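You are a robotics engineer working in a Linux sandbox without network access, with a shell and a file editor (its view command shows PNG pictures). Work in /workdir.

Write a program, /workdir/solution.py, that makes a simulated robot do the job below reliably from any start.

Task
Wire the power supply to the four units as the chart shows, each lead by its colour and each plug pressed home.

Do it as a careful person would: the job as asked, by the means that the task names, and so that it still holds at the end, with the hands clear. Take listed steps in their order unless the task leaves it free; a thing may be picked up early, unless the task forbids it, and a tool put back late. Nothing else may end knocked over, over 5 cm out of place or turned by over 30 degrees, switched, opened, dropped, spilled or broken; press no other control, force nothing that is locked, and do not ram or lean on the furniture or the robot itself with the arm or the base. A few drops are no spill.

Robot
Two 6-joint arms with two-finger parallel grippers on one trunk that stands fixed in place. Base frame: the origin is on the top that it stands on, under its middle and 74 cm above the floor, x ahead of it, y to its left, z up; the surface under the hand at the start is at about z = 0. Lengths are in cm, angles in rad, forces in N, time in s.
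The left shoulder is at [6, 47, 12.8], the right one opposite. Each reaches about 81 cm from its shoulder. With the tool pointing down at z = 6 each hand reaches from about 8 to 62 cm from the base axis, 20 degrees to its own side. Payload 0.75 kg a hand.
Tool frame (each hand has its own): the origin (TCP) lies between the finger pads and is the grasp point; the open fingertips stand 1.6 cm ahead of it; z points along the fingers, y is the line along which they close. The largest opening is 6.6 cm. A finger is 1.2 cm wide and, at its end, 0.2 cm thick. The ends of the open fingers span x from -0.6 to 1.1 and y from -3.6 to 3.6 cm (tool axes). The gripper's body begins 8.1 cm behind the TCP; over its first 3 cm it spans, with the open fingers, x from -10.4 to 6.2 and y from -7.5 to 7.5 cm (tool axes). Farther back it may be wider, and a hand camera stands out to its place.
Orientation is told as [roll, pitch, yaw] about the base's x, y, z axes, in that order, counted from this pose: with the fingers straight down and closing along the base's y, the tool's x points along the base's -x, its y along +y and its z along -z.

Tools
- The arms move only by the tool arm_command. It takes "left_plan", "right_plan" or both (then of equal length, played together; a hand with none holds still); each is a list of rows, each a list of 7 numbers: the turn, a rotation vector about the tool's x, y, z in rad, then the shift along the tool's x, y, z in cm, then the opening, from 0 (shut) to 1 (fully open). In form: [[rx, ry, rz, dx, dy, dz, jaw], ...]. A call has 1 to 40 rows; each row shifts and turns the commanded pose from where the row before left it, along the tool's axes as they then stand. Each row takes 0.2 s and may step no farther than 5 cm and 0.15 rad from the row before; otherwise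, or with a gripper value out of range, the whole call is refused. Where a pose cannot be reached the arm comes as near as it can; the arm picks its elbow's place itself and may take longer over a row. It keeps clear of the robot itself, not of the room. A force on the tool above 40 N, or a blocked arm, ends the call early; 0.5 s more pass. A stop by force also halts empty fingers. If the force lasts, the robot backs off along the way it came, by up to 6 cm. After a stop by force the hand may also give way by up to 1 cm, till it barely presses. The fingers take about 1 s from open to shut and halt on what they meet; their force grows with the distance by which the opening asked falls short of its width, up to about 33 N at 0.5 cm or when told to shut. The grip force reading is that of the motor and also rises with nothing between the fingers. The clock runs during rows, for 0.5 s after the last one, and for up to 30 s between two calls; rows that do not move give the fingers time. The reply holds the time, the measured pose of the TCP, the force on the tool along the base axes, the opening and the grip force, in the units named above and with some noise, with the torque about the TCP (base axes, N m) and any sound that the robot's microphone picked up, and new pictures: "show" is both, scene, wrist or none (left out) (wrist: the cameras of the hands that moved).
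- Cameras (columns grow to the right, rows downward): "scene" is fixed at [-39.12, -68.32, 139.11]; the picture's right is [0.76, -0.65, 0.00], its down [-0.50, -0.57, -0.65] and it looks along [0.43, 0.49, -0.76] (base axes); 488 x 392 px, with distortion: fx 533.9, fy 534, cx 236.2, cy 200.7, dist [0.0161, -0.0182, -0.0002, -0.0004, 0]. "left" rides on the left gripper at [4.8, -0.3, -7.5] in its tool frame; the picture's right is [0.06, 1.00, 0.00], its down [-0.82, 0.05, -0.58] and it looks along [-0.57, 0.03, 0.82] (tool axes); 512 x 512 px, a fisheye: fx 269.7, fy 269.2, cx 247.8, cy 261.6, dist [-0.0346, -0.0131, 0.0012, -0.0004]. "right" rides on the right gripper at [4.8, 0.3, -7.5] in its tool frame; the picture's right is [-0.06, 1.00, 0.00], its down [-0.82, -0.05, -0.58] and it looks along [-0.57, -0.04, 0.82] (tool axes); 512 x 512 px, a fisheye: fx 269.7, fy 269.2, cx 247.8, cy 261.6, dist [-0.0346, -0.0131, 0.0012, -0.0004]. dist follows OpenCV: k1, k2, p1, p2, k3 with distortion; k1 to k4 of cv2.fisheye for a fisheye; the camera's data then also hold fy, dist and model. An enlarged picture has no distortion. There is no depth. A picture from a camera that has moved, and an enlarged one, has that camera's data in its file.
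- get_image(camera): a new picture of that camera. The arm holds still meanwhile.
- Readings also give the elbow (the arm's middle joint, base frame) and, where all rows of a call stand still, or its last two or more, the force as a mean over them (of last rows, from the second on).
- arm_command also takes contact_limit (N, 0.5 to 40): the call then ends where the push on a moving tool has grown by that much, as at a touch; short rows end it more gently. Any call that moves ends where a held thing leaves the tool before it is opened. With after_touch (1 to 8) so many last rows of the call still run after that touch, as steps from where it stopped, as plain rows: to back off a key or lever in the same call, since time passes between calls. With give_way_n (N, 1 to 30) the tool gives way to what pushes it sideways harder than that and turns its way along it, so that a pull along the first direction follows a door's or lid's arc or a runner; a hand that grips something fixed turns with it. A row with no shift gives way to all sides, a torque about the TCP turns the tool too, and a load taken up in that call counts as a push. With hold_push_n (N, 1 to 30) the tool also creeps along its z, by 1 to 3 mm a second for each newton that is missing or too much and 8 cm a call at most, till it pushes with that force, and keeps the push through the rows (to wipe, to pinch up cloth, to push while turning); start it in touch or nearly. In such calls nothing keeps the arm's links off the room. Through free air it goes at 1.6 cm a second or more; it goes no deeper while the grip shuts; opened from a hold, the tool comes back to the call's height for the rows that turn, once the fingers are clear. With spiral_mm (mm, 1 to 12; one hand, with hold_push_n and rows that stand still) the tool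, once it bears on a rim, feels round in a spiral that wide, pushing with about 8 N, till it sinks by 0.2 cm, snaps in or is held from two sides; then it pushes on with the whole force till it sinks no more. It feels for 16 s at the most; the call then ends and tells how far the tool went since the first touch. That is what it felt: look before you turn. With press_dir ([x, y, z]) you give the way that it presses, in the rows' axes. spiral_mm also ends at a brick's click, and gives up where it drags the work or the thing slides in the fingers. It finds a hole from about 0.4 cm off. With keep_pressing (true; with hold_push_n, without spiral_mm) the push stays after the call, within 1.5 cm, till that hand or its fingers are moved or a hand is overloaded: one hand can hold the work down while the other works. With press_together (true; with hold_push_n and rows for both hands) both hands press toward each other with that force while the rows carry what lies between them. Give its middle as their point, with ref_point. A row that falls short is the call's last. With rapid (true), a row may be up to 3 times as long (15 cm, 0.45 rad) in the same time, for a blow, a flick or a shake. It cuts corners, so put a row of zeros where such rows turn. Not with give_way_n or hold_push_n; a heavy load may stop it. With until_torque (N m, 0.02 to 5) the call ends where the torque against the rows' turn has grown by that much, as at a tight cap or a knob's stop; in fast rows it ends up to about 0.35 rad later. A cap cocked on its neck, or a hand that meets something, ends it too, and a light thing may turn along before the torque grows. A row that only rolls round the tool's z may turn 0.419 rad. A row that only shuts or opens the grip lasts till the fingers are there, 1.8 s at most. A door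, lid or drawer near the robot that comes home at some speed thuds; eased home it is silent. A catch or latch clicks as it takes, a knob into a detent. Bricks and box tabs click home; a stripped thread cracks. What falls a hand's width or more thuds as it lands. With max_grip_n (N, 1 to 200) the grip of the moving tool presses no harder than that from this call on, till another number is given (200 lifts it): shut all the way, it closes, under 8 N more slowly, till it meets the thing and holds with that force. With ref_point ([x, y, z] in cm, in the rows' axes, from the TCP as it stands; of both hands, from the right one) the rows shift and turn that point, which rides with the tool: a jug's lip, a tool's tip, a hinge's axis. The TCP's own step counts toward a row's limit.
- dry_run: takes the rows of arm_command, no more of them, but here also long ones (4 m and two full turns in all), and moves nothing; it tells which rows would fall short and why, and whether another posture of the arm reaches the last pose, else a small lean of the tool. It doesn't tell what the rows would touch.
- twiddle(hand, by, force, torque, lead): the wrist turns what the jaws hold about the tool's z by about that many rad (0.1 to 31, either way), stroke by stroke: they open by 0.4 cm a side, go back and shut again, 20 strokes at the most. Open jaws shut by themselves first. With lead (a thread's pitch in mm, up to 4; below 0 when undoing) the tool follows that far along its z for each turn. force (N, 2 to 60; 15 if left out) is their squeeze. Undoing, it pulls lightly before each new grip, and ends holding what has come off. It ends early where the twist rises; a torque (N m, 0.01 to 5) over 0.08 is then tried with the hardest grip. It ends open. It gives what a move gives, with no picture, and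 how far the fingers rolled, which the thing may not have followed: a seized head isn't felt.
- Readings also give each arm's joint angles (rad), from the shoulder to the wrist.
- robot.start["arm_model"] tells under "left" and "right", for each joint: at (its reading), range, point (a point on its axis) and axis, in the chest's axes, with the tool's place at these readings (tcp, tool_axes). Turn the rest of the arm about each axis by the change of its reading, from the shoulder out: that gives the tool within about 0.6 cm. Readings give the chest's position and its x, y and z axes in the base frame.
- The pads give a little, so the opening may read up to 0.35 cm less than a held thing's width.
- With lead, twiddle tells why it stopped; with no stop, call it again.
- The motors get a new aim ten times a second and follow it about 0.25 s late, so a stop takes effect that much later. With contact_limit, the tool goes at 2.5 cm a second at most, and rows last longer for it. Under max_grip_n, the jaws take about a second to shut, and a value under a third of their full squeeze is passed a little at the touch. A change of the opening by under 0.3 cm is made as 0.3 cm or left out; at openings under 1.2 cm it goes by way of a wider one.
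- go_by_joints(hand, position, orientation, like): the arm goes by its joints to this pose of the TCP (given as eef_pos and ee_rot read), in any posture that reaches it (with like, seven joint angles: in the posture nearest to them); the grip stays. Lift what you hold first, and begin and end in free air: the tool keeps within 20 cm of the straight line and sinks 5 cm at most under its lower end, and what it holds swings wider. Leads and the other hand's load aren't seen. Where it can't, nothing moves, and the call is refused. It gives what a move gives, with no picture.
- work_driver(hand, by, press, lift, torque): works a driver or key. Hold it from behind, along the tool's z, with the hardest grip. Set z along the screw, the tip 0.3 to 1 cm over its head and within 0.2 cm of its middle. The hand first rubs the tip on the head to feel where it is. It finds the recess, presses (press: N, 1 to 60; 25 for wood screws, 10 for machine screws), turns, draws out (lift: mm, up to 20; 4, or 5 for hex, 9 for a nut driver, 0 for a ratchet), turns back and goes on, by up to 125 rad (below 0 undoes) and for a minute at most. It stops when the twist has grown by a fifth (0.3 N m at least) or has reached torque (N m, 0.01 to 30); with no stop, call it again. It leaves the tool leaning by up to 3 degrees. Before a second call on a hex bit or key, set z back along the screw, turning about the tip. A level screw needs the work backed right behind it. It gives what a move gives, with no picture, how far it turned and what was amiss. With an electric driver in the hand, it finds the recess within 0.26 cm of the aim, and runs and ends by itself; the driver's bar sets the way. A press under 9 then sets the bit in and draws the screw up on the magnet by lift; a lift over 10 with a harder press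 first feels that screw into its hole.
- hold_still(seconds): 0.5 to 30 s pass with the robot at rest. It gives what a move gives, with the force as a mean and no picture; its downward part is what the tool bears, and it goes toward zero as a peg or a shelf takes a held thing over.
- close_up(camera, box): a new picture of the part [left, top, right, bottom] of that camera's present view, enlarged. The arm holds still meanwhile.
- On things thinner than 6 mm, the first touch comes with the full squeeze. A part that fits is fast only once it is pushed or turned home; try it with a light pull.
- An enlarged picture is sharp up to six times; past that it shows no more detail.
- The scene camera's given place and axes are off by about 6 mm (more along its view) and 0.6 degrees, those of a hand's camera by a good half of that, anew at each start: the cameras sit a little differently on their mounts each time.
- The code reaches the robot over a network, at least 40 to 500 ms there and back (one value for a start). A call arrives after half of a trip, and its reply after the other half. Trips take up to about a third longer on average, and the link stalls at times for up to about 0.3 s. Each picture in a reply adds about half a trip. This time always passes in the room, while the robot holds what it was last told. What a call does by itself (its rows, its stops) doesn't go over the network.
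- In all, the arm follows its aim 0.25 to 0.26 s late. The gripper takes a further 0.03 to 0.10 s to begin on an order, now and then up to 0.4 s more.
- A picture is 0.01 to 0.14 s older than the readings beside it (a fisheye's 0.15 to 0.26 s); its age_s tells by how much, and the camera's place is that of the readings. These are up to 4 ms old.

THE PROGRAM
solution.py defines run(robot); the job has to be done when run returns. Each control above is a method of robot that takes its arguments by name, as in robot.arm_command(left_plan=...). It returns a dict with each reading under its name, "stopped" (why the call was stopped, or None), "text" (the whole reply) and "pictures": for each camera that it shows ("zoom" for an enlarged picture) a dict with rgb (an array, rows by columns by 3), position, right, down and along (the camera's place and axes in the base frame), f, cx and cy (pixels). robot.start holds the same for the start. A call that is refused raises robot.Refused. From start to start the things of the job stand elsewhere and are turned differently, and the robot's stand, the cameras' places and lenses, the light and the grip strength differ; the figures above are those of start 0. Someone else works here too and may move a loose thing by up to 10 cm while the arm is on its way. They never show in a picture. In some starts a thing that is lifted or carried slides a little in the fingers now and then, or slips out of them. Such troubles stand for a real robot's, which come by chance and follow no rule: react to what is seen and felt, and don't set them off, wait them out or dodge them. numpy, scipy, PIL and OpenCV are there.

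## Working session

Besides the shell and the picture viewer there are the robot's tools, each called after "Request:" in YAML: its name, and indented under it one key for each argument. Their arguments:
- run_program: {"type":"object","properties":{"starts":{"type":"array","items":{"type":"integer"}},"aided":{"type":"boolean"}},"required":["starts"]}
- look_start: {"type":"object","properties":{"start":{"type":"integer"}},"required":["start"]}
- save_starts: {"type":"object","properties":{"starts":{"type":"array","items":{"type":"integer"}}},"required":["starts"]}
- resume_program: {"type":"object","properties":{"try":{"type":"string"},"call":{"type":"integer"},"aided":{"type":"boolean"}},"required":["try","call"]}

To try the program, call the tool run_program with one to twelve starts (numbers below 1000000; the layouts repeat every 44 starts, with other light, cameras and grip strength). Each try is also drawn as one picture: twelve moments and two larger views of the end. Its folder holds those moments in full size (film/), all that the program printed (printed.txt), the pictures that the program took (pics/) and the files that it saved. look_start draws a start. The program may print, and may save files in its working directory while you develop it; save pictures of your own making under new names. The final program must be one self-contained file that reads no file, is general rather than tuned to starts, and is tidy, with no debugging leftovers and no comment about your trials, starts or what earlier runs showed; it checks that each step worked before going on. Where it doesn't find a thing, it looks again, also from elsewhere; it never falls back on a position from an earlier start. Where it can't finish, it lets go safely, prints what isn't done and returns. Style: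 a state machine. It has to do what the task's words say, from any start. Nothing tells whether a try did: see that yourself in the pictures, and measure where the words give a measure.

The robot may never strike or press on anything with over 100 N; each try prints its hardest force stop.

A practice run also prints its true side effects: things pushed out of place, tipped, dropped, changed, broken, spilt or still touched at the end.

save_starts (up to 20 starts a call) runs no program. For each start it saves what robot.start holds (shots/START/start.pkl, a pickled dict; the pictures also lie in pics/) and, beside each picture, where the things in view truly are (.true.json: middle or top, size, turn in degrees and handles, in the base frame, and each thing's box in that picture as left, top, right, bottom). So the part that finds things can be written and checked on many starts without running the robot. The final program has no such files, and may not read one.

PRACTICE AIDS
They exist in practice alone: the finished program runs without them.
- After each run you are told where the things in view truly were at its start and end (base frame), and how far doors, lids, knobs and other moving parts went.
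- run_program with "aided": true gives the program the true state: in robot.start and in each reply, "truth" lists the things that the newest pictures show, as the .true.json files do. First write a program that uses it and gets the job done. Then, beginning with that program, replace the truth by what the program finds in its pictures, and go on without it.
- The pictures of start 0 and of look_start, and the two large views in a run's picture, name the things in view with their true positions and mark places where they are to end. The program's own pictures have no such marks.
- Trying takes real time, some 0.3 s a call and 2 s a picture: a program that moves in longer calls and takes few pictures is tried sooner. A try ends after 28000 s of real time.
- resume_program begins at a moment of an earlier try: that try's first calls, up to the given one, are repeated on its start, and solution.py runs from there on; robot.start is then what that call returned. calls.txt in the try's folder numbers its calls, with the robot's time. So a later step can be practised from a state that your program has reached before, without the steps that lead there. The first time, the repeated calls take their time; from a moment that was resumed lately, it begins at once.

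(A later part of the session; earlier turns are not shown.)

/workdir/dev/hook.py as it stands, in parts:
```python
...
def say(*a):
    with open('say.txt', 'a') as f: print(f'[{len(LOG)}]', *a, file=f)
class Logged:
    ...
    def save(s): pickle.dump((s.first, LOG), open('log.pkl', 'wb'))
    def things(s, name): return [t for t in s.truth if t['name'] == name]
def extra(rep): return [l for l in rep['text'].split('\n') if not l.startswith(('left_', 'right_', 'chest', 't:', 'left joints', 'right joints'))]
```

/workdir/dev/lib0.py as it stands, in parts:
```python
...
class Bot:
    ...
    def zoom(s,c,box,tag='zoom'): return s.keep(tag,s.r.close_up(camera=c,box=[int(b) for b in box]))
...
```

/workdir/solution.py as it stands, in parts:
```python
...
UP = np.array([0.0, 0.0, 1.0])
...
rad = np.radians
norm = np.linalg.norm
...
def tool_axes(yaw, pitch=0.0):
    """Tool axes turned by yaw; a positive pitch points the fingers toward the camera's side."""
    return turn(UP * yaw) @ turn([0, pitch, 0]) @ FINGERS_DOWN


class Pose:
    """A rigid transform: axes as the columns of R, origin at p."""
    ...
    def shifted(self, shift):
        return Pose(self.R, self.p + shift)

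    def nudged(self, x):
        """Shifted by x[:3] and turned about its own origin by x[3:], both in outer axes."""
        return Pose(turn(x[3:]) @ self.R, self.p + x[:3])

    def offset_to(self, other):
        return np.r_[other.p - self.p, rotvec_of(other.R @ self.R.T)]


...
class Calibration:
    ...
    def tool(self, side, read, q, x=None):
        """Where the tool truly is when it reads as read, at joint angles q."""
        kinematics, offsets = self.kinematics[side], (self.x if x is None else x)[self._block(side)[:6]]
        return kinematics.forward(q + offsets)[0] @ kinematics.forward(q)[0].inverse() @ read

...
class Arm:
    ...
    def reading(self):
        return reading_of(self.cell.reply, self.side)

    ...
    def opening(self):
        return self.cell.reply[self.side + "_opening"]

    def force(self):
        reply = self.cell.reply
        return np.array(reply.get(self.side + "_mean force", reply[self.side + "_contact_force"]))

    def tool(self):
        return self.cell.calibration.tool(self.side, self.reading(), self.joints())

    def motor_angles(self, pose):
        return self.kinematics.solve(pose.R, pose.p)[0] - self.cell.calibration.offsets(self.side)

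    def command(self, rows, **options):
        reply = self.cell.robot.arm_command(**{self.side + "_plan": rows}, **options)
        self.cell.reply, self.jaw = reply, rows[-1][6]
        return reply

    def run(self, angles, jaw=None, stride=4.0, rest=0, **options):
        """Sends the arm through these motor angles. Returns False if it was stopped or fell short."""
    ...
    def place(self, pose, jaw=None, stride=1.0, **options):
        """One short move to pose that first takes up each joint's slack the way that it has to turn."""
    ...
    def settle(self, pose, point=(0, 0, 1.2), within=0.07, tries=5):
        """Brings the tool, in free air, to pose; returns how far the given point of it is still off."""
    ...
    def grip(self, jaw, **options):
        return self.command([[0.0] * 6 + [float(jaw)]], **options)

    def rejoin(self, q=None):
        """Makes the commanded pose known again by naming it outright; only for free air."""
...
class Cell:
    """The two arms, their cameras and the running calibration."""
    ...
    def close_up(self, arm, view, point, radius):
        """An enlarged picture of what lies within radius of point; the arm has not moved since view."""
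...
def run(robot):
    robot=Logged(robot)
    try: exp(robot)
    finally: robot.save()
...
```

```bash
cd /workdir; cat src/30_base.py src/50_kinematics.py
```

```text
# ---------------------------------------------------------------- the machine base

# Its own frame: x runs from socket A to socket D, y from the units to the supply, z up from the table.
TOP = 4.6
COLUMNS = np.array([-9.9, -3.3, 3.3, 9.9])
SUPPLY_ROW, UNIT_ROW = 5.5, -3.9
SOCKETS = np.array([(x, y, TOP) for y in (SUPPLY_ROW, UNIT_ROW) for x in COLUMNS])
SOCKET_NAMES = ["A", "B", "C", "D", "PUMP", "BRUSH", "LAMP", "HEATER"]
UNIT_LABEL_HEIGHTS = [1.16, 0.96, 1.18, 0.82]
BLOCKS = np.array([[(-13.5, 2.5, 0), (13.5, 9.0, TOP)], [(-14.2, -9.8, 0), (14.2, 9.8, 1.1)]]
                  + [[(x - 2.7, -8.7, 0), (x + 2.7, -1.3, TOP)] for x in COLUMNS])
FACE_LOW, FACE_HIGH = np.array([-15.0, -10.5]), np.array([15.0, 10.5])
FINE, COARSE = 20, 6
LETTER_WIDTHS = dict(zip("ABCDEHLMOPRSTUVWY24 ", (72, 72, 72, 72, 67, 72, 61, 83, 78, 67, 72, 67, 61, 72, 67, 94,
                                                  67, 56, 56, 28)))


def lettering(text, size):
    """Ink cover of text in bold capitals, stretched to fill size = (columns, rows)."""
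    font, letters = ImageFont.load_default(100), []
    for letter in text:
        cell = np.zeros((72, LETTER_WIDTHS[letter]), np.uint8)
        if letter != " ":
            sheet = Image.new("L", (160, 160))
            ImageDraw.Draw(sheet).text((20, 10), letter, fill=255, font=font, stroke_width=3)
            left, right = (2, 2) if letter in "ATVWY" else (4, 4) if letter in "COS24" else (7, 4)
            cell[:, left:-right] = sheet.crop(sheet.getbbox()).resize((cell.shape[1] - left - right, 72))
        letters.append(cell)
    strip = Image.fromarray(np.hstack(letters))
    return np.asarray(strip.crop(strip.getbbox()).resize(size, Image.BOX), np.float32) / 255


def draw_top_face():
    """The brightness of the base's top plane as printed, and the marks on it (middle, half size)."""
    scale = 5 * FINE
    face = np.full(((FACE_HIGH - FACE_LOW) * scale).astype(int)[::-1], 0.8, np.float32)
    marks = []

    def cell(x, y):
        return int(round((x - FACE_LOW[0]) * scale)), int(round((FACE_HIGH[1] - y) * scale))

    def write(text, x, y, width, height, shade, pieces):
        (u0, v0), (u1, v1) = cell(x - width / 2, y + height / 2), cell(x + width / 2, y - height / 2)
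        ink = lettering(text, (u1 - u0, v1 - v0))
        face[v0:v1, u0:u1] += ink * (shade - face[v0:v1, u0:u1])
        for k in range(pieces):
            middle = x + width * ((k + 0.5) / pieces - 0.5)
            marks.append((middle, y, width / pieces / 2 + 0.15, height / 2 + 0.2))

    cv2.rectangle(face, cell(*BLOCKS[0, 0, :2]), cell(*BLOCKS[0, 1, :2]), 1.0, -1)
    write("POWER SUPPLY  24 V", 0.0, 8.23, 10.46, 0.7, 0.2, 4)
    for k, x in enumerate(COLUMNS):
        dark = k % 2 == 0
        cv2.rectangle(face, cell(*BLOCKS[2 + k, 0, :2]), cell(*BLOCKS[2 + k, 1, :2]), 0.4 if dark else 1.1, -1)
        write(SOCKET_NAMES[k], x - 1.99, 5.51, 1.54, 1.68, 0.2, 1)
        write(SOCKET_NAMES[4 + k], x + 0.01, -7.31, 4.65, UNIT_LABEL_HEIGHTS[k], 1.5 if dark else 0.2, 3)
    for x, y, _ in SOCKETS:
        cv2.circle(face, cell(x, y), int(0.4 * scale), 0.9, -1)
        cv2.circle(face, cell(x, y), int(0.33 * scale), 0.25, -1)
        marks.append((x, y, 0.7, 0.7))
    return face, np.array(marks)


def detail(image, free):
    """Local contrast of a brightness image; zero where it is not free."""
    weight = free.astype(np.float32)
    level = np.log(image + 0.03 * np.mean(image) + 1e-3) * weight
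    surround = cv2.GaussianBlur(level, (0, 0), 4) / (cv2.GaussianBlur(weight, (0, 0), 4) + 1e-3)
    band = (level - surround) * weight
    return band / (np.sqrt(cv2.GaussianBlur(band * band, (0, 0), 5)) + 0.06)


def peak_of(scores):
    """Best score and its place (column, row) between the cells; the place is None on the border."""
    _, best, _, (u, v) = cv2.minMaxLoc(scores)
    if not (0 < u < scores.shape[1] - 1 and 0 < v < scores.shape[0] - 1):
        return best, None
    shifts = [0.5 * (a - b) / min(a + b - 2 * best, -1e-9)
              for a, b in ((scores[v, u - 1], scores[v, u + 1]), (scores[v - 1, u], scores[v + 1, u]))]
    return best, np.array([u, v]) + shifts


class BaseFinder:
    """Finds where a picture was taken from, in the base's frame, by the print on the base's top."""

    def __init__(self):
        face, self.marks = draw_top_face()
        extent = FACE_HIGH - FACE_LOW
        self.fine = cv2.resize(face, (extent * FINE).astype(int), interpolation=cv2.INTER_AREA)
        coarse = cv2.GaussianBlur(cv2.resize(face, (extent * COARSE).astype(int), interpolation=cv2.INTER_AREA),
                                  (0, 0), 0.6)
        self.coarse = detail(coarse, np.ones_like(coarse))

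    @staticmethod
    def _flatten(view, grey, camera, low, high, scale):
        """The picture laid onto the top plane, and where that is of use."""
        columns, rows = np.round((high - low) * scale).astype(int)
        x, y = np.meshgrid(low[0] + (np.arange(columns) + 0.5) / scale, high[1] - (np.arange(rows) + 0.5) / scale)
        local = camera.local(np.dstack([x, y, np.full_like(x, TOP)]))
        pixels = view.pixels_of_local(local)
        steep = camera.p[2] - TOP > 0.17 * norm(local, axis=-1)
        return view.sample(grey, pixels), (view.sample(view.free, pixels) > 0) & steep

    def _search(self, view, grey, guesses, reach):
        """The guesses, each shifted to where the whole top plane matches best, the best first."""
        found = []
        for camera in guesses:
            flat, free = self._flatten(view, grey, camera, FACE_LOW - reach, FACE_HIGH + reach, COARSE)
            scores = cv2.matchTemplate(detail(flat, free), self.coarse, cv2.TM_CCORR)
            _, best, _, (u, v) = cv2.minMaxLoc(scores)
            found.append((best, camera.shifted([reach - u / COARSE, v / COARSE - reach, 0])))
        return [camera for _, camera in sorted(found, key=lambda pair: -pair[0])]

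    def _match_marks(self, view, grey, camera, reach):
        """Marks (base frame) and the pixels at which they are seen."""
        points, pixels = [], []
        for x, y, half_x, half_y in self.marks:
            first = np.round(np.array([x - half_x - FACE_LOW[0], FACE_HIGH[1] - y - half_y]) * FINE).astype(int)
            size = np.round(np.array([half_x, half_y]) * 2 * FINE).astype(int)
            if not view.sample(view.free, view.pixels([[x, y, TOP]], camera))[0]:
                continue
            corner = np.array([FACE_LOW[0] + first[0] / FINE, FACE_HIGH[1] - (first[1] + size[1]) / FINE])
            flat, free = self._flatten(view, grey, camera, corner - reach, corner + size / FINE + reach, FINE)
            rim = int(round(reach * FINE))
            if free[rim:-rim, rim:-rim].mean() < 0.9:
                continue
            step = norm(view.pixels([[x + 0.1, y, TOP], [x, y + 0.1, TOP]], camera)
                        - view.pixels([x, y, TOP], camera), axis=1)
            blur = np.clip(0.09 * FINE / (step + 1e-6), 0.5, 4.0)
            pattern = cv2.GaussianBlur(self.fine[first[1] - 10:first[1] + size[1] + 10,
                                                 first[0] - 10:first[0] + size[0] + 10],
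                                       (0, 0), sigmaX=blur[0], sigmaY=blur[1])[10:-10, 10:-10]
            score, place = peak_of(cv2.matchTemplate(flat, pattern, cv2.TM_CCOEFF_NORMED))
            if place is not None and score > 0.66:
                shift = (place - rim) / FINE
                points.append([x, y, TOP])
                pixels.append(view.pixels([x + shift[0], y - shift[1], TOP], camera))
        return np.array(points), np.array(pixels)

    def _refine(self, view, grey, camera, prior, spread):
        for reach in (0.9, 0.5, 0.3):
            points, pixels = self._match_marks(view, grey, camera, reach)
            if len(points) < 3:
                return camera, points[:0], None
            noise = (0.3 + 0.02 * view.focal[0] / norm(points - camera.p, axis=1))[:, None]

            def misses(x):
                return (view.pixels(points, prior.nudged(x)) - pixels) / noise

            def cost(x, softness):
                miss = misses(x)
                damped = miss / (1 + np.sum(miss ** 2, axis=1, keepdims=True) / softness ** 2) ** 0.4
                return np.r_[damped.ravel(), x / spread]

            fit = least_squares(cost, prior.offset_to(camera), args=(10 * reach,), x_scale=spread, max_nfev=40)
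            camera = prior.nudged(fit.x)
        good = norm(misses(fit.x), axis=1) < 3
        return camera, points[good], np.linalg.inv(fit.jac.T @ fit.jac)

    def locate(self, view, prior, spread, reach=2.5, yaws=(0.0,), tilts=(0.0,), enough=7):
        """The camera's pose, the marks that agree with it and its covariance, starting from prior."""
        grey = view.rgb.astype(np.float32).mean(axis=2)
        shrink = view.focal[0] / max(prior.p[2] - TOP, 10.0) / FINE
        if shrink > 1.5:
            grey = cv2.GaussianBlur(grey, (0, 0), min(0.35 * shrink, 1.5))
        about = SOCKETS[np.argmin(norm(SOCKETS - prior.p, axis=1))] if reach < 5 else np.zeros(3)
        guesses = []
        for yaw, tilt in itertools.product(yaws, tilts):
            spin = turn(UP * yaw)
            guesses.append(Pose(spin @ prior.R @ turn([tilt, 0, 0]), about + spin @ (prior.p - about)))
        best = None
        for guess in self._search(view, grey, guesses, reach)[:3]:
            result = self._refine(view, grey, guess, prior if reach < 5 else guess, spread)
            if best is None or len(result[1]) > len(best[1]):
                best = result
            if len(best[1]) >= enough:
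                break
        return best


# ---------------------------------------------------------------- arm kinematics

JOINTS = [0, 1, 3, 4, 5, 6]


def turns_about(axis, angles):
    return Rotation.from_rotvec(np.multiply.outer(angles, axis)).as_matrix()


def wrapped(angle):
    return (angle + np.pi) % (2 * np.pi) - np.pi


class Kinematics:
    """Six joints: waist, shoulder, elbow and a wrist whose three axes meet."""

    def __init__(self, model, chest):
        self.at = np.array(model["at"])[JOINTS]
        self.low, self.high = np.array(model["range"])[JOINTS].T
        self.points = chest(np.array(model["point"])[JOINTS])
        self.axes = unit(np.array(model["axis"])[JOINTS] @ chest.R.T)
        self.tool = chest @ Pose(Rotation.from_matrix(np.array(model["tool_axes"]).T).as_matrix(), model["tcp"])
        self.shoulder, elbow, wrist = self.points[[1, 2, 4]]
        self.upper, self.fore = norm(elbow - self.shoulder), norm(wrist - elbow)
        self.hand = norm(self.tool.p - wrist)
        self.sense = np.sign(self.axes[0, 2])
        self.zero = np.zeros(6)
        self.zero = wrapped(self.at - self.solve(self.tool.R, self.tool.p)[0])

    def forward(self, q):
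        """The tool's pose, and the joints' points and axes."""
        chain, points, axes = Pose(), [], []
        for angle, point, axis in zip(q - self.at, self.points, self.axes):
            points.append(chain(point))
            axes.append(chain.R @ axis)
            R = turn(axis * angle)
            chain = chain @ Pose(R, point - R @ point)
        return chain @ self.tool, np.array(points), np.array(axes)

    def solve(self, R, p):
        """Joint angles, elbow, wrist and the reach to spare for tool poses (any number at once)."""
        z = R[..., 2]
        wrist = p - self.hand * z
        d = wrist - self.shoulder
        heading, level, span = np.arctan2(d[..., 1], d[..., 0]), np.hypot(d[..., 0], d[..., 1]), norm(d, axis=-1)
        rise = np.arctan2(d[..., 2], level) + np.arccos(
            np.clip((self.upper ** 2 + span ** 2 - self.fore ** 2) / (2 * self.upper * span), -1, 1))
        out = np.stack([np.cos(heading), np.sin(heading), 0 * heading], axis=-1)
        side = np.cross(UP, out)
        elbow = self.shoulder + self.upper * (np.cos(rise)[..., None] * out + np.sin(rise)[..., None] * UP)
        fore = unit(wrist - elbow)
        dip = np.arctan2(-fore[..., 2], np.sum(fore * out, axis=-1))
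        hinge = unit(np.cross(fore, z))
        roll = np.arctan2(np.sum(np.cross(side, hinge) * fore, axis=-1), np.sum(side * hinge, axis=-1))
        y = R[..., 1]
        spin = np.arctan2(np.sum(np.cross(hinge, y) * z, axis=-1), np.sum(hinge * y, axis=-1))
        q = np.stack([self.sense * heading, -rise, dip + rise, self.sense * roll, angle_between(fore, z),
                      self.sense * spin], axis=-1)
        return wrapped(q + self.zero), elbow, wrist, self.upper + self.fore - span
```

```bash
cd /workdir; cat src/55_calibration.py src/70_arm.py src/75_cell.py dev/hook.py dev/e7.py
```

```text
# ---------------------------------------------------------------- self-calibration

SIDES = ("left", "right")
ARM_SPREAD = np.r_[rad([1.2, 1.0, 1.0, 2.5, 2.0, 2.5]), 0.35, 0.35, 0.6, rad([0.4] * 3)]
SIGHT_NOISE = np.r_[[0.05] * 3, rad([0.2] * 3)]


class Calibration:
    """Kalman filter over each arm's joint offsets and camera mount, and the machine base's x, y and turn."""

    def __init__(self, kinematics, mounts):
        self.kinematics, self.mounts = kinematics, mounts
        self.x = np.zeros(27)
        self.cov = np.diag(np.r_[ARM_SPREAD, ARM_SPREAD, 1, 1, 1] ** 2)

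    @staticmethod
    def _block(side):
        return np.arange(12) + 12 * SIDES.index(side)

    def offsets(self, side):
        return self.x[self._block(side)[:6]]

    def base(self, x=None):
        x = self.x if x is None else x
        return Pose(turn(UP * x[26]), [x[24], x[25], 0.0])

    def mount(self, side, x=None):
        return self.mounts[side].nudged((self.x if x is None else x)[self._block(side)[6:]])

    def tool(self, side, read, q, x=None):
        """Where the tool truly is when it reads as read, at joint angles q."""
        kinematics, offsets = self.kinematics[side], (self.x if x is None else x)[self._block(side)[:6]]
        return kinematics.forward(q + offsets)[0] @ kinematics.forward(q)[0].inverse() @ read

    def place_base(self, pose, spread):
        self.x[24:] = pose.p[0], pose.p[1], np.arctan2(pose.R[1, 0], pose.R[0, 0])
        self.cov[24:], self.cov[:, 24:] = 0, 0
        self.cov[24:, 24:] = np.diag([spread, spread, spread / 20]) ** 2

    def expect(self, side, read, q):
        """The hand camera's pose in the base's frame, its derivative by the state, and its covariance."""
        def camera(x):
            return self.base(x).inverse() @ self.tool(side, read, q, x) @ self.mount(side, x)

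        expected, slope = camera(self.x), np.zeros((6, 27))
        for k in np.r_[self._block(side), 24:27]:
            slope[:, k] = expected.offset_to(camera(self.x + 1e-4 * np.eye(27)[k])) / 1e-4
        return expected, slope, slope @ self.cov @ slope.T + np.diag(SIGHT_NOISE ** 2)

    def observe(self, side, read, q, camera, cov):
        """Takes in a sighting of the base. Returns False, and learns nothing, if it does not fit."""
        self.cov[24:, 24:] += np.diag([0.02, 0.02, 0.001]) ** 2
        expected, slope, spread = self.expect(side, read, q)
        surprise, weight = expected.offset_to(camera), np.linalg.inv(spread + cov)
        if surprise @ weight @ surprise > 45:
            return False
        gain = self.cov @ slope.T @ weight
        self.x += gain @ surprise
        self.cov = self.cov - gain @ slope @ self.cov
        self.cov = (self.cov + self.cov.T) / 2
        return True


# ---------------------------------------------------------------- moving an arm

FULL_OPENING = 6.6
SLACK_MIDDLE = np.array([0.0, 0.005, 0.002, 0.0, 0.001, 0.0])
SLACK_HALF = np.array([0.002, 0.012, 0.008, 0.003, 0.003, 0.003])


def reading_of(reply, side):
    R = Rotation.from_euler("xyz", reply[side + "_ee_rot"]).as_matrix() @ FINGERS_DOWN
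    return Pose(R, reply[side + "_eef_pos"])


def row_between(start, end, jaw):
    step = start.inverse() @ end
    return [float(value) for value in (*rotvec_of(step.R), *step.p, jaw)]


class Arm:
    """Moves one arm to true poses, allowing for its calibration and for the slack that friction leaves."""

    def __init__(self, cell, side):
        self.cell, self.side = cell, side
        self.kinematics = cell.calibration.kinematics[side]
        self.aim = self.reading()
        self.jaw = min(1.0, self.opening() / FULL_OPENING)
        self.slack = SLACK_MIDDLE.copy()

    def reading(self):
        return reading_of(self.cell.reply, self.side)

    def joints(self):
        return np.array(self.cell.reply[self.side + "_joint angles"])[JOINTS]

    def opening(self):
        return self.cell.reply[self.side + "_opening"]

    def force(self):
        reply = self.cell.reply
        return np.array(reply.get(self.side + "_mean force", reply[self.side + "_contact_force"]))

    def tool(self):
        return self.cell.calibration.tool(self.side, self.reading(), self.joints())

    def motor_angles(self, pose):
        return self.kinematics.solve(pose.R, pose.p)[0] - self.cell.calibration.offsets(self.side)

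    def command(self, rows, **options):
        reply = self.cell.robot.arm_command(**{self.side + "_plan": rows}, **options)
        self.cell.reply, self.jaw = reply, rows[-1][6]
        return reply

    def run(self, angles, jaw=None, stride=4.0, rest=0, **options):
        """Sends the arm through these motor angles. Returns False if it was stopped or fell short."""
        jaw = self.jaw if jaw is None else jaw
        aims = [self.aim]
        for q in angles:
            start, offset = aims[-1], aims[-1].offset_to(self.kinematics.forward(q)[0])
            count = int(np.ceil(max(norm(offset[:3]) / stride, norm(offset[3:]) / min(0.14, 0.05 * stride), 1e-6)))
            aims += [start.nudged(offset * k / count) for k in range(1, count + 1)]
        aims += [aims[-1]] * rest
        for first in range(0, len(aims) - 1, 40):
            part = aims[first:first + 41]
            reply = self.command([row_between(a, b, jaw) for a, b in zip(part, part[1:])], **options)
            self.aim = part[-1]
            if reply["stopped"] or "out of reach" in reply["text"]:
                self.aim = self.reading()
                return False
        return True

    def place(self, pose, jaw=None, stride=1.0, **options):
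        """One short move to pose that first takes up each joint's slack the way that it has to turn."""
        read = self.reading()
        now, goal = self.kinematics.solve(read.R, read.p)[0], self.motor_angles(pose)
        way = np.clip((goal - now) / 0.002, -1, 1)
        lead = SLACK_HALF * way - self.slack
        count = int(np.ceil(max(norm(pose.p - self.tool().p) / stride, 1e-6)))
        done = self.run([now + lead + (goal - now) * k / count for k in range(1, count + 1)], jaw, **options)
        read = self.reading()
        return self.kinematics.solve(read.R, read.p)[0] - goal if done else None

    def settle(self, pose, point=(0, 0, 1.2), within=0.07, tries=5):
        """Brings the tool, in free air, to pose; returns how far the given point of it is still off."""
        for _ in range(tries):
            miss = self.place(pose)
            if miss is not None:
                self.slack += 0.8 * np.clip(miss, -0.03, 0.03)
            off = norm(self.tool()(point) - pose(point))
            if off < within:
                break
        return off

    def grip(self, jaw, **options):
        return self.command([[0.0] * 6 + [float(jaw)]], **options)

    def rejoin(self, q=None):
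        """Makes the commanded pose known again by naming it outright; only for free air."""
        q = self.joints() if q is None else q
        pose, like = self.kinematics.forward(q)[0], np.insert(q, 2, 0.0)
        self.cell.reply = self.cell.robot.go_by_joints(
            hand=self.side, position=pose.p.tolist(), like=like.tolist(),
            orientation=Rotation.from_matrix(pose.R @ FINGERS_DOWN).as_euler("xyz").tolist())
        self.aim, self.slack = pose, SLACK_MIDDLE.copy()


# ---------------------------------------------------------------- the robot and what it sees

class Cell:
    """The two arms, their cameras and the running calibration."""

    def __init__(self, robot):
        self.robot, self.reply = robot, robot.start
        start = robot.start
        chest = Pose(Rotation.from_matrix(np.array(start["chest axes"]).T).as_matrix(), start["chest position"])
        kinematics = {side: Kinematics(start["arm_model"][side], chest) for side in SIDES}
        mounts = {side: reading_of(start, side).inverse() @ View(start["pictures"][side]).pose for side in SIDES}
        self.calibration = Calibration(kinematics, mounts)
        self.arms = {side: Arm(self, side) for side in SIDES}
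        self.finder = BaseFinder()

    def _hand_view(self, arm, picture):
        mount = self.calibration.mount(arm.side)
        view = View(picture, mount, arm.opening())
        view.pose = arm.tool() @ mount
        return view

    def look(self, arm):
        """A new picture from the arm's camera, placed by the base where that shows in it."""
        view = self._hand_view(arm, self.robot.get_image(camera=arm.side)["pictures"][arm.side])
        view.marks = self.sight_base(arm, view)
        return view

    def sight_base(self, arm, view):
        calibration, read, q = self.calibration, arm.reading(), arm.joints()
        expected, _, cov = calibration.expect(arm.side, read, q)
        spread = 2 * np.sqrt(np.diag(cov)) + np.r_[[0.2] * 3, rad([0.5] * 3)]
        unsure = spread[3:].max() > rad(2.5)
        camera, marks, cov = self.finder.locate(view, expected, spread, reach=4.0 if unsure else 1.5,
                                                yaws=rad([-6, -3, 0, 3, 6] if unsure else [0]),
                                                tilts=rad([-3, 0, 3] if unsure else [0]))
        if len(marks) < (7 if unsure else 4) or not calibration.observe(arm.side, read, q, camera, cov):
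            return 0
        view.pose = calibration.base() @ camera
        return len(marks)

    def close_up(self, arm, view, point, radius):
        """An enlarged picture of what lies within radius of point; the arm has not moved since view."""
        middle = view.pixels(point)
        half = np.clip(view.focal[0] * radius / norm(point - view.pose.p), 42, 110)
        middle = np.clip(middle, half, view.size - 1 - half)
        box = [int(value) for value in (*(middle - half), *(middle + half))]
        zoom = self._hand_view(arm, self.robot.close_up(camera=arm.side, box=box)["pictures"]["zoom"])
        zoom.pose = view.pose
        return zoom


import pickle, time as _time
np.set_printoptions(precision=2, suppress=True, linewidth=170)
LOG = []
def say(*a):
    with open('say.txt', 'a') as f: print(f'[{len(LOG)}]', *a, file=f)
class Logged:
    def __init__(s, robot):
        s._r = robot; s.start = robot.start; s.Refused = robot.Refused; s.truth = robot.start.get('truth', []); s.first = s._pack(robot.start)
    def _pack(s, rep):
        rep = dict(rep)
        rep['pictures'] = {c: dict(p, rgb=cv2.imencode('.png', p['rgb'])[1]) for c, p in rep.get('pictures', {}).items()}
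        return rep
    def __getattr__(s, name):
        def call(**kw):
            rep = getattr(s._r, name)(**kw)
            if rep.get('truth'): s.truth = rep['truth']
            LOG.append((name, kw, s._pack(rep)))
            return rep
        return call
    def save(s): pickle.dump((s.first, LOG), open('log.pkl', 'wb'))
    def things(s, name): return [t for t in s.truth if t['name'] == name]
def extra(rep): return [l for l in rep['text'].split('\n') if not l.startswith(('left_', 'right_', 'chest', 't:', 'left joints', 'right joints'))]
def run(robot):
    robot=Logged(robot)
    try: exp(robot)
    finally: robot.save()
def line(arm,pose,jaw=None,**kw):
    a=arm.tool(); o=a.offset_to(pose); n=int(max(norm(o[:3])/3,norm(o[3:])/.13))+1
    return arm.run([arm.motor_angles(a.nudged(o*k/n)) for k in range(1,n+1)],jaw,**kw)
def exp(robot):
    cell=Cell(robot); L=cell.arms['left']; cal=cell.calibration
    t=robot.things('machine base')[0]; cal.place_base(Pose(turn(UP*rad(t['yaw'])),[*t['centre'][:2],0]),.3)
    pl=max(robot.things('yellow plug'),key=lambda t:t['centre'][1])
    line(cell.arms['right'],Pose(tool_axes(0),[28,-30,25]))
    c=cal.base().p
    for p,y,t in (((0,0,20),0,25),((0,3,15),-90,10),((0,3,15),50,0),((-6,3,12),0,-45)):
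        line(L,Pose(tool_axes(rad(y),rad(t)),c+p),1); v=cell.look(L); say(v.marks,np.degrees(cal.x[:6]),cal.x[6:9],cal.x[24:],np.sqrt(np.diag(cal.cov))[6:9])
    yaw=rad(pl['yaw']-90); R=tool_axes(yaw,rad(38)); pc=np.array([*pl['centre'][:2],.65]); axis=-np.array([np.cos(yaw),np.sin(yaw),0])
    G=Pose(R,pc-.1*axis-R[:,2]*1.15)
    line(L,G.shifted([0,0,10]),.5); line(L,G.shifted([0,0,1.5]))
    for i in range(4):
        m=L.place(G.shifted([0,0,1])); L.slack+=.8*m; say('settle',1000*m,L.tool().p-G.p-[0,0,1])
    m=L.place(G); say('down',1000*m,L.tool().p-G.p,L.force())
    L.grip(0); say(L.opening(),L.tool().p-G.p); 
    inhand=L.tool().local(pc); inaxis=axis@L.tool().R
    line(L,G.shifted([0,0,10]))
    S=cal.base()(SOCKETS[7])
    R=tool_axes(0,rad(-52)); R=turn_onto(R@inaxis,-UP)@R
    def at(h): return Pose(R,S+[0,0,2.3+h]-R@inhand)
    line(L,Pose(R,[30,28,14])); line(L,at(5)); line(L,at(1)); 
    for i in range(4):
        m=L.place(at(.5)); L.slack+=.8*m; say('settle',1000*m,L.tool().p-at(.5).p)
    def look(tag):
        v=cell.look(L); cell.close_up(L,v,S+[0,0,1],2.2); t=max(robot.things('yellow plug'),key=lambda t:t['centre'][2]); say(tag,v.marks,t['centre'],t['tilt'],'S',S,'pred',L.tool()(inhand),L.force(),L.opening())
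    look('above')
    m=L.place(at(-.5),stride=.3); look('in')
    m=L.place(at(-1.1),stride=.3); look('in')
    m=L.place(at(-.4),stride=.3); L.grip(.45); look('open')
    T=L.tool(); line(L,T.shifted(-T.R[:,2]*2+[0,0,3])); L.rejoin(); say(extra(cell.reply),L.reading().p-L.aim.p)
    R=tool_axes(rad(-90))
    line(L,Pose(R,S+[0,0,9]),.35); line(L,Pose(R,S+[0,0,6.5])); say(L.settle(Pose(R,S+[0,0,6]))); look('over')
    say(robot.dry_run(left_plan=[[0,0,0,0,0,1,1]])['text'])
    L.place(Pose(R,S+[0,0,3.3])); look('around')
    pickle.dump((cal.x,cal.cov,L.aim.R,L.aim.p,L.slack,S),open('state.pkl','wb'))
    L.grip(0); look('grip')
    for f in (15,22,30):
        r=L.command([[0.]*7]*10,hold_push_n=f); say(extra(r),L.force()); look('push')
```

View /workdir/start0/pics/000_scene.png

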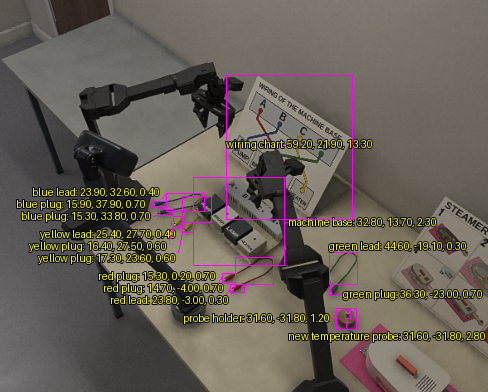

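```bash
cd /workdir; cat runs/009_start15/calls.txt | cut -c1-160; cat runs/009_start15/say.txt; ls runs/009_start15 runs/009_start15/pics; cat runs/005_start15/calls.txt | cut -c1-200
```

```text
1 2.7 s arm_command
2 5.4 s arm_command
3 5.7 s get_image
4 9.8 s arm_command
5 10.1 s get_image
6 15.2 s arm_command
7 15.5 s get_image
8 18.5 s arm_command
9 18.9 s get_image
10 22.5 s arm_command
11 24.0 s arm_command
12 25.3 s arm_command
13 26.4 s arm_command
14 27.4 s arm_command
15 28.5 s arm_command
16 29.7 s arm_command
17 31.1 s arm_command
18 32.8 s arm_command
19 36.3 s arm_command
20 38.9 s arm_command
21 40.2 s arm_command
22 41.3 s arm_command
23 42.3 s arm_command
24 43.4 s arm_command
25 44.4 s arm_command
26 44.8 s get_image
27 45.4 s close_up
28 47.1 s arm_command
29 47.5 s get_image
30 48.0 s close_up
31 50.0 s arm_command
32 50.4 s get_image
33 50.9 s close_up
34 52.2 s arm_command
35 53.5 s arm_command
36 53.9 s get_image
37 54.5 s close_up
38 56.0 s arm_command
39 57.1 s go_by_joints
40 60.8 s arm_command
41 61.9 s arm_command
42 62.9 s arm_command
43 64.2 s arm_command
44 65.3 s arm_command
45 66.3 s arm_command
46 67.4 s arm_command
47 67.8 s get_image
48 68.5 s close_up
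49 69.0 s dry_run
50 70.5 s arm_command
51 70.8 s get_image
52 71.4 s close_up
53 73.1 s arm_command
54 73.5 s get_image
55 74.1 s close_up
56 77.2 s arm_command
57 77.6 s get_image
58 78.2 s close_up
59 81.3 s arm_command
60 81.6 s get_image
61 82.3 s close_up
62 85.3 s arm_command
63 85.7 s get_image
64 86.3 s close_up
[3] 22 [ 0.63  0.7   0.33 -1.5  -2.12 -0.73] [0.02 0.05 0.81] [35.   10.36 -1.66] [0.32 0.31 0.41]
[5] 22 [ 0.98  0.64 -0.1  -1.58 -1.66 -0.45] [-0.38  0.14  0.92] [35.07 10.39 -1.66] [0.14 0.12 0.32]
[7] 20 [ 0.93  0.61 -0.41 -1.67 -1.27 -0.44] [-0.39  0.06  1.12] [35.02 10.44 -1.66] [0.06 0.07 0.2 ]
[9] 24 [ 0.88  0.4  -0.13 -1.6  -1.15 -0.54] [-0.34  0.08  1.2 ] [34.92 10.57 -1.67] [0.04 0.07 0.07]
[12] settle [ 2.73 -1.18  0.91 -1.3   0.71  0.6 ] [-0.06 -0.04  0.03]
[13] settle [-1.71  0.22 -0.7   2.1   0.3  -1.2 ] [0.03 0.   0.01]
[14] settle [ 0.47  0.93 -1.67 -1.78  1.19  7.44] [0.03 0.01 0.  ]
[15] settle [ 0.6   1.1  -1.8   1.03  0.89 -8.69] [ 0.02 -0.05  0.  ]
[16] down [-0.41 -0.91 -1.55 -1.42 -0.08  0.91] [0.08 0.01 0.04] [ 1.7 -1.2  3.7]
[17] 1.14 [ 0.01  0.03 -0.07]
[22] settle [-0.29  8.1  -4.56 -4.9   6.87 -4.95] [ 0.11  0.02 -0.16]
[23] settle [-0.9   4.72  5.02 -4.11 -3.32  4.76] [ 0.05  0.09 -0.34]
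[24] settle [-1.19  3.26 -3.96  1.7   1.41 -5.8 ] [ 0.06 -0.03 -0.06]
[25] settle [-1.03 -1.83  6.68 -1.19 -3.55  6.03] [ 0.02  0.12 -0.1 ]
[27] above 10 [29.9, 1.2, 7.3] 1 S [30.1   1.08  4.6 ] pred [30.15  1.18  7.19] [  2.1 -15.2  -4.9] 1.14
[30] in 0 [29.9, 1.3, 6.9] 1 S [30.1   1.08  4.6 ] pred [30.13  1.24  6.78] [-1.   8.8  6. ] 1.14
[33] in 0 [29.9, 0.9, 6.7] 1 S [30.1   1.08  4.6 ] pred [30.14  0.92  6.63] [-3.2 11.1  6.1] 1.14
[37] open 7 [29.9, 0.9, 6.7] 1 S [30.1   1.08  4.6 ] pred [30.06  1.06  6.47] [  2.19 -12.97  -5.15] 2.95
[39] [] [-0.01  0.07 -0.37]
[46] 0.4979131230633385
[48] over 10 [30.0, 0.5, 6.7] 10 S [30.1   1.08  4.6 ] pred [30.01  1.33  8.96] [  9.8 -18.4   0.8] 2.33
[49] every row is in reach
[52] around 8 [30.0, 0.4, 6.7] 14 S [30.1   1.08  4.6 ] pred [30.15  1.23  7.03] [ 0.1 -1.2  3.7] 2.33
[55] grip 8 [30.0, 0.1, 6.6] 21 S [30.1   1.08  4.6 ] pred [30.16  1.33  6.88] [ 2.   -2.99  4.07] 0.0
[56] [] [ 0.    0.55 13.61]
[58] push 6 [33.8, 0.1, 1.7] 93 S [30.1   1.08  4.6 ] pred [30.15  1.31  5.06] [ 0.    0.55 13.61] 0.0
[59] [] [-2.19  4.7  23.84]
[61] push 6 [33.8, 0.1, 1.7] 93 S [30.1   1.08  4.6 ] pred [30.14  1.3   5.06] [-2.19  4.7  23.84] 0.0
[62] [] [-3.81  7.49 32.35]
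[64] push 6 [33.8, 0.1, 1.7] 93 S [30.1   1.08  4.6 ] pred [30.14  1.3   5.07] [-3.81  7.49 32.35] 0.0
runs/009_start15:
calls.txt
film
film.png
log.pkl
pics
printed.txt
say.txt
solution.py
state.pkl

runs/009_start15/pics:
000_left.json
000_left.png
000_right.json
000_right.png
000_scene.json
000_scene.png
004_left.json
004_left.png
006_left.json
006_left.png
009_left.json
009_left.png
011_left.json
011_left.png
032_left.json
032_left.png
033_zoom.json
033_zoom.png
036_left.json
036_left.png
037_zoom.json
037_zoom.png
039_left.json
039_left.png
040_zoom.json
040_zoom.png
044_left.json
044_left.png
045_zoom.json
045_zoom.png
057_left.json
057_left.png
058_zoom.json
058_zoom.png
061_left.json
061_left.png
062_zoom.json
062_zoom.png
065_left.json
065_left.png
066_zoom.json
066_zoom.png
069_left.json
069_left.png
070_zoom.json
070_zoom.png
072_left.json
072_left.png
073_zoom.json
073_zoom.png
076_left.json
076_left.png
077_zoom.json
077_zoom.png
1 4.1 s arm_command
2 6.3 s arm_command
3 8.1 s arm_command
4 9.8 s arm_command
5 11.9 s arm_command
6 14.5 s arm_command
7 15.1 s close_up
8 17.1 s arm_command
9 17.8 s close_up
10 22.1 s arm_command
11 22.8 s close_up
12 23.3 s close_up
13 26.7 s arm_command
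14 28.5 s arm_command
15 29.2 s close_up
16 29.8 s close_up
17 30.3 s get_image
18 31.9 s arm_command
19 32.2 s close_up
20 34.4 s arm_command
21 34.7 s close_up
22 42.6 s arm_command
23 42.9 s close_up
24 45.9 s arm_command
25 46.3 s close_up
26 48.3 s arm_command
27 48.7 s close_up
28 50.7 s arm_command
29 54.2 s arm_command
30 54.9 s close_up
```

```bash
cd /workdir; cat mont.py; cat dev/e5.py | head -80; cat runs/005_start15/say.txt | cut -c1-260; ls runs/005_start15/pics | grep zoom.png; python -c "
from mont import mont
import glob,cv2
fs=sorted(glob.glob('runs/005_start15/pics/*zoom.png'))[-6:]+sorted(glob.glob('runs/009_start15/pics/*zoom.png'))[:6]
ims=[cv2.resize(cv2.imread(f),(360,360)) for f in fs]
import numpy as np
cv2.imwrite('tmp/m.png',np.vstack([np.hstack(ims[i:i+4]) for i in (0,4,8)]))
"
```

```text
import sys, cv2, numpy as np
def mont(ims, cols, size=None):
    ims=[cv2.imread(i) if isinstance(i,str) else i for i in ims]
    if size: ims=[cv2.resize(i,size,interpolation=cv2.INTER_AREA if i.shape[1]>size[0] else cv2.INTER_CUBIC) for i in ims]
    h=max(i.shape[0] for i in ims); w=max(i.shape[1] for i in ims)
    rows=(len(ims)+cols-1)//cols
    o=np.zeros((rows*h,cols*w,3),np.uint8)
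    for k,i in enumerate(ims):
        if i.ndim==2: i=cv2.cvtColor(i,cv2.COLOR_GRAY2BGR)
        o[k//cols*h:k//cols*h+i.shape[0],k%cols*w:k%cols*w+i.shape[1]]=i
    return o
if __name__=='__main__':
    cv2.imwrite(sys.argv[1],mont(sys.argv[3:],int(sys.argv[2])))
def run(robot):
    b=Bot(robot); st=robot.start
    base=(truth(st,'machine base') or [None])[0]
    c=np.array(base['centre'])*[1,1,0]
    b.keep('start',st)
    rng=np.random.default_rng(1)
    b.go('right',[25,-30,25],tool(0,0))
    def view(h,p,R,zoom=False,jaw=None):
        b.go(h,p,R,jaw=jaw,rest=1,show='wrist',tag='view_'+h)
        if zoom: b.zoom(h,[150,30,350,230],tag='zoom_'+h)
    for p,y,t,j in (((2,0,22),0,30,1),((0,0,16),0,15,1),((-4,5,12),0,0,1),((5,5,12),0,10,.5),((5,-5,12),0,0,.5),((-4,-6,12),-30,0,.2),((-4,-6,10),-20,-45,.2),((-4,3,9),0,-52,.2),((-4,10,9),10,-52,.2),
                  ((5,10,12),-10,-30,.2),((5,10,10),-80,-50,.2),((5,3,10),-90,-50,.2),((5,-3,10),-90,-50,.2),((5,-8,10),-80,-40,.2),((-4,-8,12),-90,0,.5),((5,0,12),-90,0,.5),((0,8,14),-140,0,1),((0,5,14),-90,20,1),((0,5,14),0,0,1),((0,5,14),70,0,1),((0,5,14),0,0,1)):
        view('left',c+p,tool(y,t),zoom=t<-40,jaw=j)
    b.go('left',[22,25,22],tool(0,0),jaw=.5)
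    b.go('left',[25,12,17],tool(0,0))
    b.go('right',[25,-12,25],tool(90,-57),show='wrist',tag='side')
    b.zoom('right',[120,40,380,300],tag='side')
    b.go('left',[25,12,17],tool(-90,0)); b.img('right',tag='side'); b.zoom('right',[120,40,380,300],tag='side')
    b.go('left',[25,35,25],tool(0,0))
    for p,y,t,j in (((-4,-10,20),45,10,1),((-4,-10,12),0,0,.5),((3,-10,12),90,-20,.5),((5,-10,10),80,-50,.2),((-4,-3,10),100,-50,.2),((-4,-10,10),20,-50,.2),((-4,-14,15),0,20,1)):
        view('right',c+p,tool(y,t),zoom=t<-40,jaw=j)
    b.save()
025_zoom.png
028_zoom.png
031_zoom.png
033_zoom.png
036_zoom.png
039_zoom.pngcat: runs/005_start15/say.txt: No such file or directory
```

View /workdir/tmp/m.png

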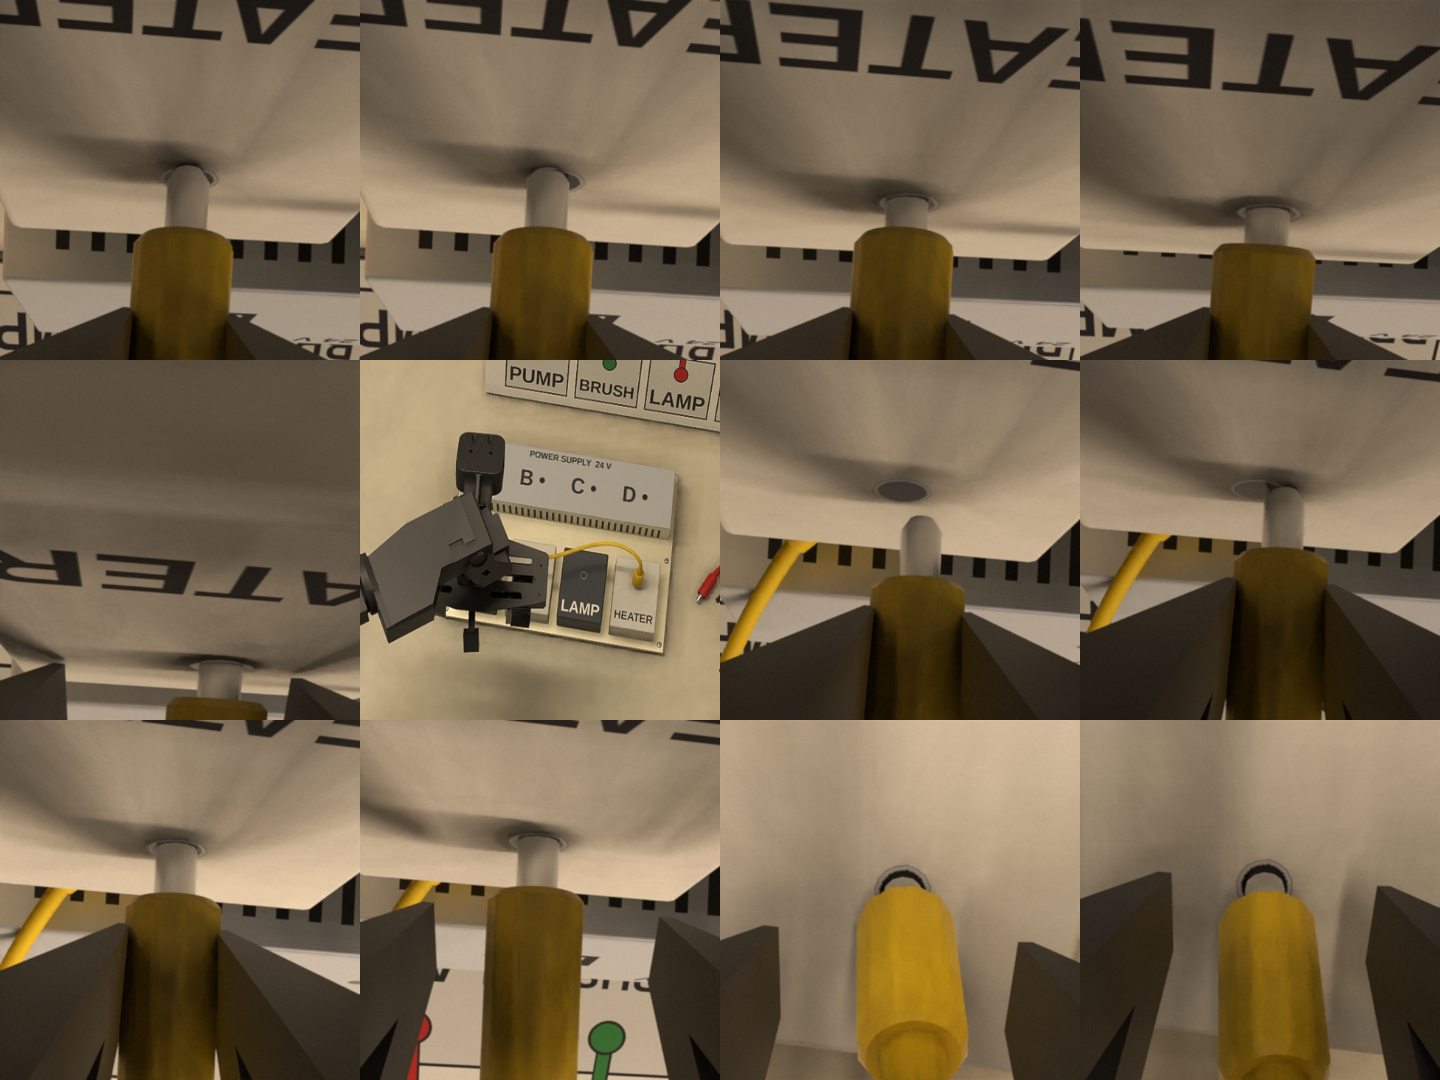

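```bash
cd /workdir; cat > dev/common.py <<'EOF'
def line(arm,pose,jaw=None,**kw):
    a=arm.tool(); o=a.offset_to(pose); n=int(max(norm(o[:3])/3,norm(o[3:])/.13))+1
    return arm.run([arm.motor_angles(a.nudged(o*k/n)) for k in range(1,n+1)],jaw,**kw)
def resumed(robot,folder):
    first,log=pickle.load(open(f'/workdir/runs/{folder}/log.pkl','rb'))
    first['pictures']={c:dict(p,rgb=cv2.imdecode(p['rgb'],1)) for c,p in first['pictures'].items()}
    now=robot.start; robot.start=first; cell=Cell(robot)
    cell.reply=robot.hold_still(seconds=.5)
    for a in cell.arms.values(): a.aim=a.reading(); a.jaw=min(1,a.opening()/6.6)
    return cell
EOF
cat > dev/e8.py <<'EOF'
def exp(robot):
    cell=resumed(robot,'009_start15'); L=cell.arms['left']; cal=cell.calibration; L.jaw=0
    cal.x,cal.cov,_,_,_,S=pickle.load(open('/workdir/runs/009_start15/state.pkl','rb'))
    def look(tag):
        v=cell.look(L); cell.close_up(L,v,S+[0,0,1],2.2); t=max(robot.things('yellow plug'),key=lambda t:t['centre'][2]); say(tag,v.marks,t['centre'],t['tilt'],'S',S,'tool',L.tool().p,L.force(),L.opening()); return t
    down=(-UP@L.tool().R).tolist()
    r=L.command([[0.]*7]*5,hold_push_n=10,spiral_mm=4,press_dir=down); say(extra(r)); look('spiral')
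    L.aim=L.reading()
    r=L.command([[0,0,0,*(-.3*np.array(down)),0]]); L.grip(.45); t=look('open')
    L.aim=L.reading(); T=L.tool(); line(L,T.shifted(-T.R[:,2]*2+[0,0,3])); L.rejoin()
    R=tool_axes(rad(-90))
    line(L,Pose(R,S+[0,0,9]),.45); t=look('over')
    c=np.array(t['centre'])+[.15,0,0]
    say(L.settle(Pose(R,[c[0],c[1],S[2]+6]),tries=3))
    L.place(Pose(R,[c[0],c[1],S[2]+2.9])); look('around')
    L.grip(0); look('grip')
    pickle.dump((cal.x,cal.cov,L.aim.R,L.aim.p,L.slack,S),open('state.pkl','wb'))
    for f in (12,20,30):
        r=L.command([[0.]*7]*8,hold_push_n=f); say(extra(r),L.force()); look('push')
EOF
cat src/*.py dev/hook.py dev/common.py dev/e8.py > solution.py
```

```text
(no output)
```

Request:
resume_program:
  try: "009_start15"
  call: 33
  aided: true

```text
start 15: the program crashed; ended at 51 s after 0 calls; force stops 0; side effects: rack yellow c is still touched; picture: runs/010_start15/film.png
truly, at the start (base frame, cm): red lead middle [37.4, -15.4, 0.3]; red plug middle [31.6, -8.4, 0.7], turned 53.0 degrees; red plug middle [29.0, -11.8, 0.7], turned 53.0 degrees; blue lead middle [46.5, 44.8, 0.3]; blue plug middle [37.4, 43.8, 0.7], turned 110.0 degrees; blue plug middle [38.8, 39.9, 0.7], turned 110.0 degrees; yellow lead middle [41.3, 29.2, 0.3]; yellow plug middle [32.9, 32.7, 0.7], turned 81.0 degrees; yellow plug middle [32.2, 28.6, 0.7], turned 81.0 degrees; green lead middle [27.4, -15.7, 0.3]; green plug middle [18.6, -12.8, 0.7], turned 90.0 degrees; green plug middle [18.6, -16.9, 0.7], turned 90.0 degrees; machine base middle [34.9, 10.4, 2.3], turned -95.0 degrees; wiring chart middle [59.6, 0.1, 13.3], turned -95.0 degrees; new temperature probe middle [29.7, -34.8, 2.8], turned -95.0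 degrees; probe holder middle [29.7, -34.8, 1.2], turned -95.0 degrees
truly, at the end (base frame, cm): red lead middle [37.4, -15.4, 0.3]; red plug middle [31.6, -8.4, 0.7], turned 53.0 degrees; red plug middle [29.0, -11.8, 0.7], turned 53.0 degrees; blue lead middle [46.5, 44.8, 0.3]; blue plug middle [37.4, 43.8, 0.7], turned 110.0 degrees; blue plug middle [38.8, 39.9, 0.7], turned 110.0 degrees; yellow lead middle [36.3, -1.9, 10.8]; yellow plug middle [29.9, 0.9, 6.7], turned 96.0 degrees; yellow plug middle [34.0, 0.3, 2.4], turned 132.0 degrees; green lead middle [27.4, -15.7, 0.3]; green plug middle [18.6, -12.8, 0.7], turned 90.0 degrees; green plug middle [18.6, -16.9, 0.7], turned 90.0 degrees; machine base middle [34.9, 10.4, 2.3], turned -95.0 degrees; new temperature probe middle [29.7, -34.8, 2.8], turned -95.0 degrees; probe holder middle [29.7, -34.8, 1.2], turned -95.0 degrees; wiring chart middle [59.6, 0.1, 13.3], turned -95.0 degrees
Traceback (most recent call last):
KeyError: 'run'
```

```bash
cd /workdir; cat >> dev/common.py <<'EOF'
def run(robot):
    robot=Logged(robot)
    try: exp(robot)
    finally: robot.save()
EOF
cat src/*.py dev/hook.py dev/common.py dev/e8.py > solution.py
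```

```text
(no output)
```

Request:
resume_program:
  try: "009_start15"
  call: 33
  aided: true

```text
start 15: the program ran to its end; ended at 102 s after 31 calls; force stops 0; side effects: rack yellow c is still touched; rack yellow lead is still touched; picture: runs/011_start15/film.png
truly, at the start (base frame, cm): red lead middle [37.4, -15.4, 0.3]; red plug middle [31.6, -8.4, 0.7], turned 53.0 degrees; red plug middle [29.0, -11.8, 0.7], turned 53.0 degrees; blue lead middle [46.5, 44.8, 0.3]; blue plug middle [37.4, 43.8, 0.7], turned 110.0 degrees; blue plug middle [38.8, 39.9, 0.7], turned 110.0 degrees; yellow lead middle [41.3, 29.2, 0.3]; yellow plug middle [32.9, 32.7, 0.7], turned 81.0 degrees; yellow plug middle [32.2, 28.6, 0.7], turned 81.0 degrees; green lead middle [27.4, -15.7, 0.3]; green plug middle [18.6, -12.8, 0.7], turned 90.0 degrees; green plug middle [18.6, -16.9, 0.7], turned 90.0 degrees; machine base middle [34.9, 10.4, 2.3], turned -95.0 degrees; wiring chart middle [59.6, 0.1, 13.3], turned -95.0 degrees; new temperature probe middle [29.7, -34.8, 2.8], turned -95.0 degrees; probe holder middle [29.7, -34.8, 1.2], turned -95.0 degrees
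truly, at the end (base frame, cm): red lead middle [37.4, -15.4, 0.3]; red plug middle [31.6, -8.4, 0.7], turned 53.0 degrees; red plug middle [29.0, -11.8, 0.7], turned 53.0 degrees; blue lead middle [46.5, 44.8, 0.3]; blue plug middle [37.4, 43.8, 0.7], turned 110.0 degrees; blue plug middle [38.8, 39.9, 0.7], turned 110.0 degrees; yellow lead middle [32.4, -3.8, 5.1]; yellow plug middle [29.9, 0.7, 6.3], turned 98.0 degrees; yellow plug middle [33.7, 5.4, 1.6], turned -6.0 degrees; green lead middle [27.4, -15.7, 0.3]; green plug middle [18.6, -12.8, 0.7], turned 90.0 degrees; green plug middle [18.6, -16.9, 0.7], turned 90.0 degrees; machine base middle [34.9, 10.4, 2.3], turned -95.0 degrees; new temperature probe middle [29.7, -34.8, 2.8], turned -95.0 degrees; probe holder middle [29.7, -34.8, 1.2], turned -95.0 degrees; wiring chart middle [59.6, 0.1, 13.3], turned -95.0 degrees
```

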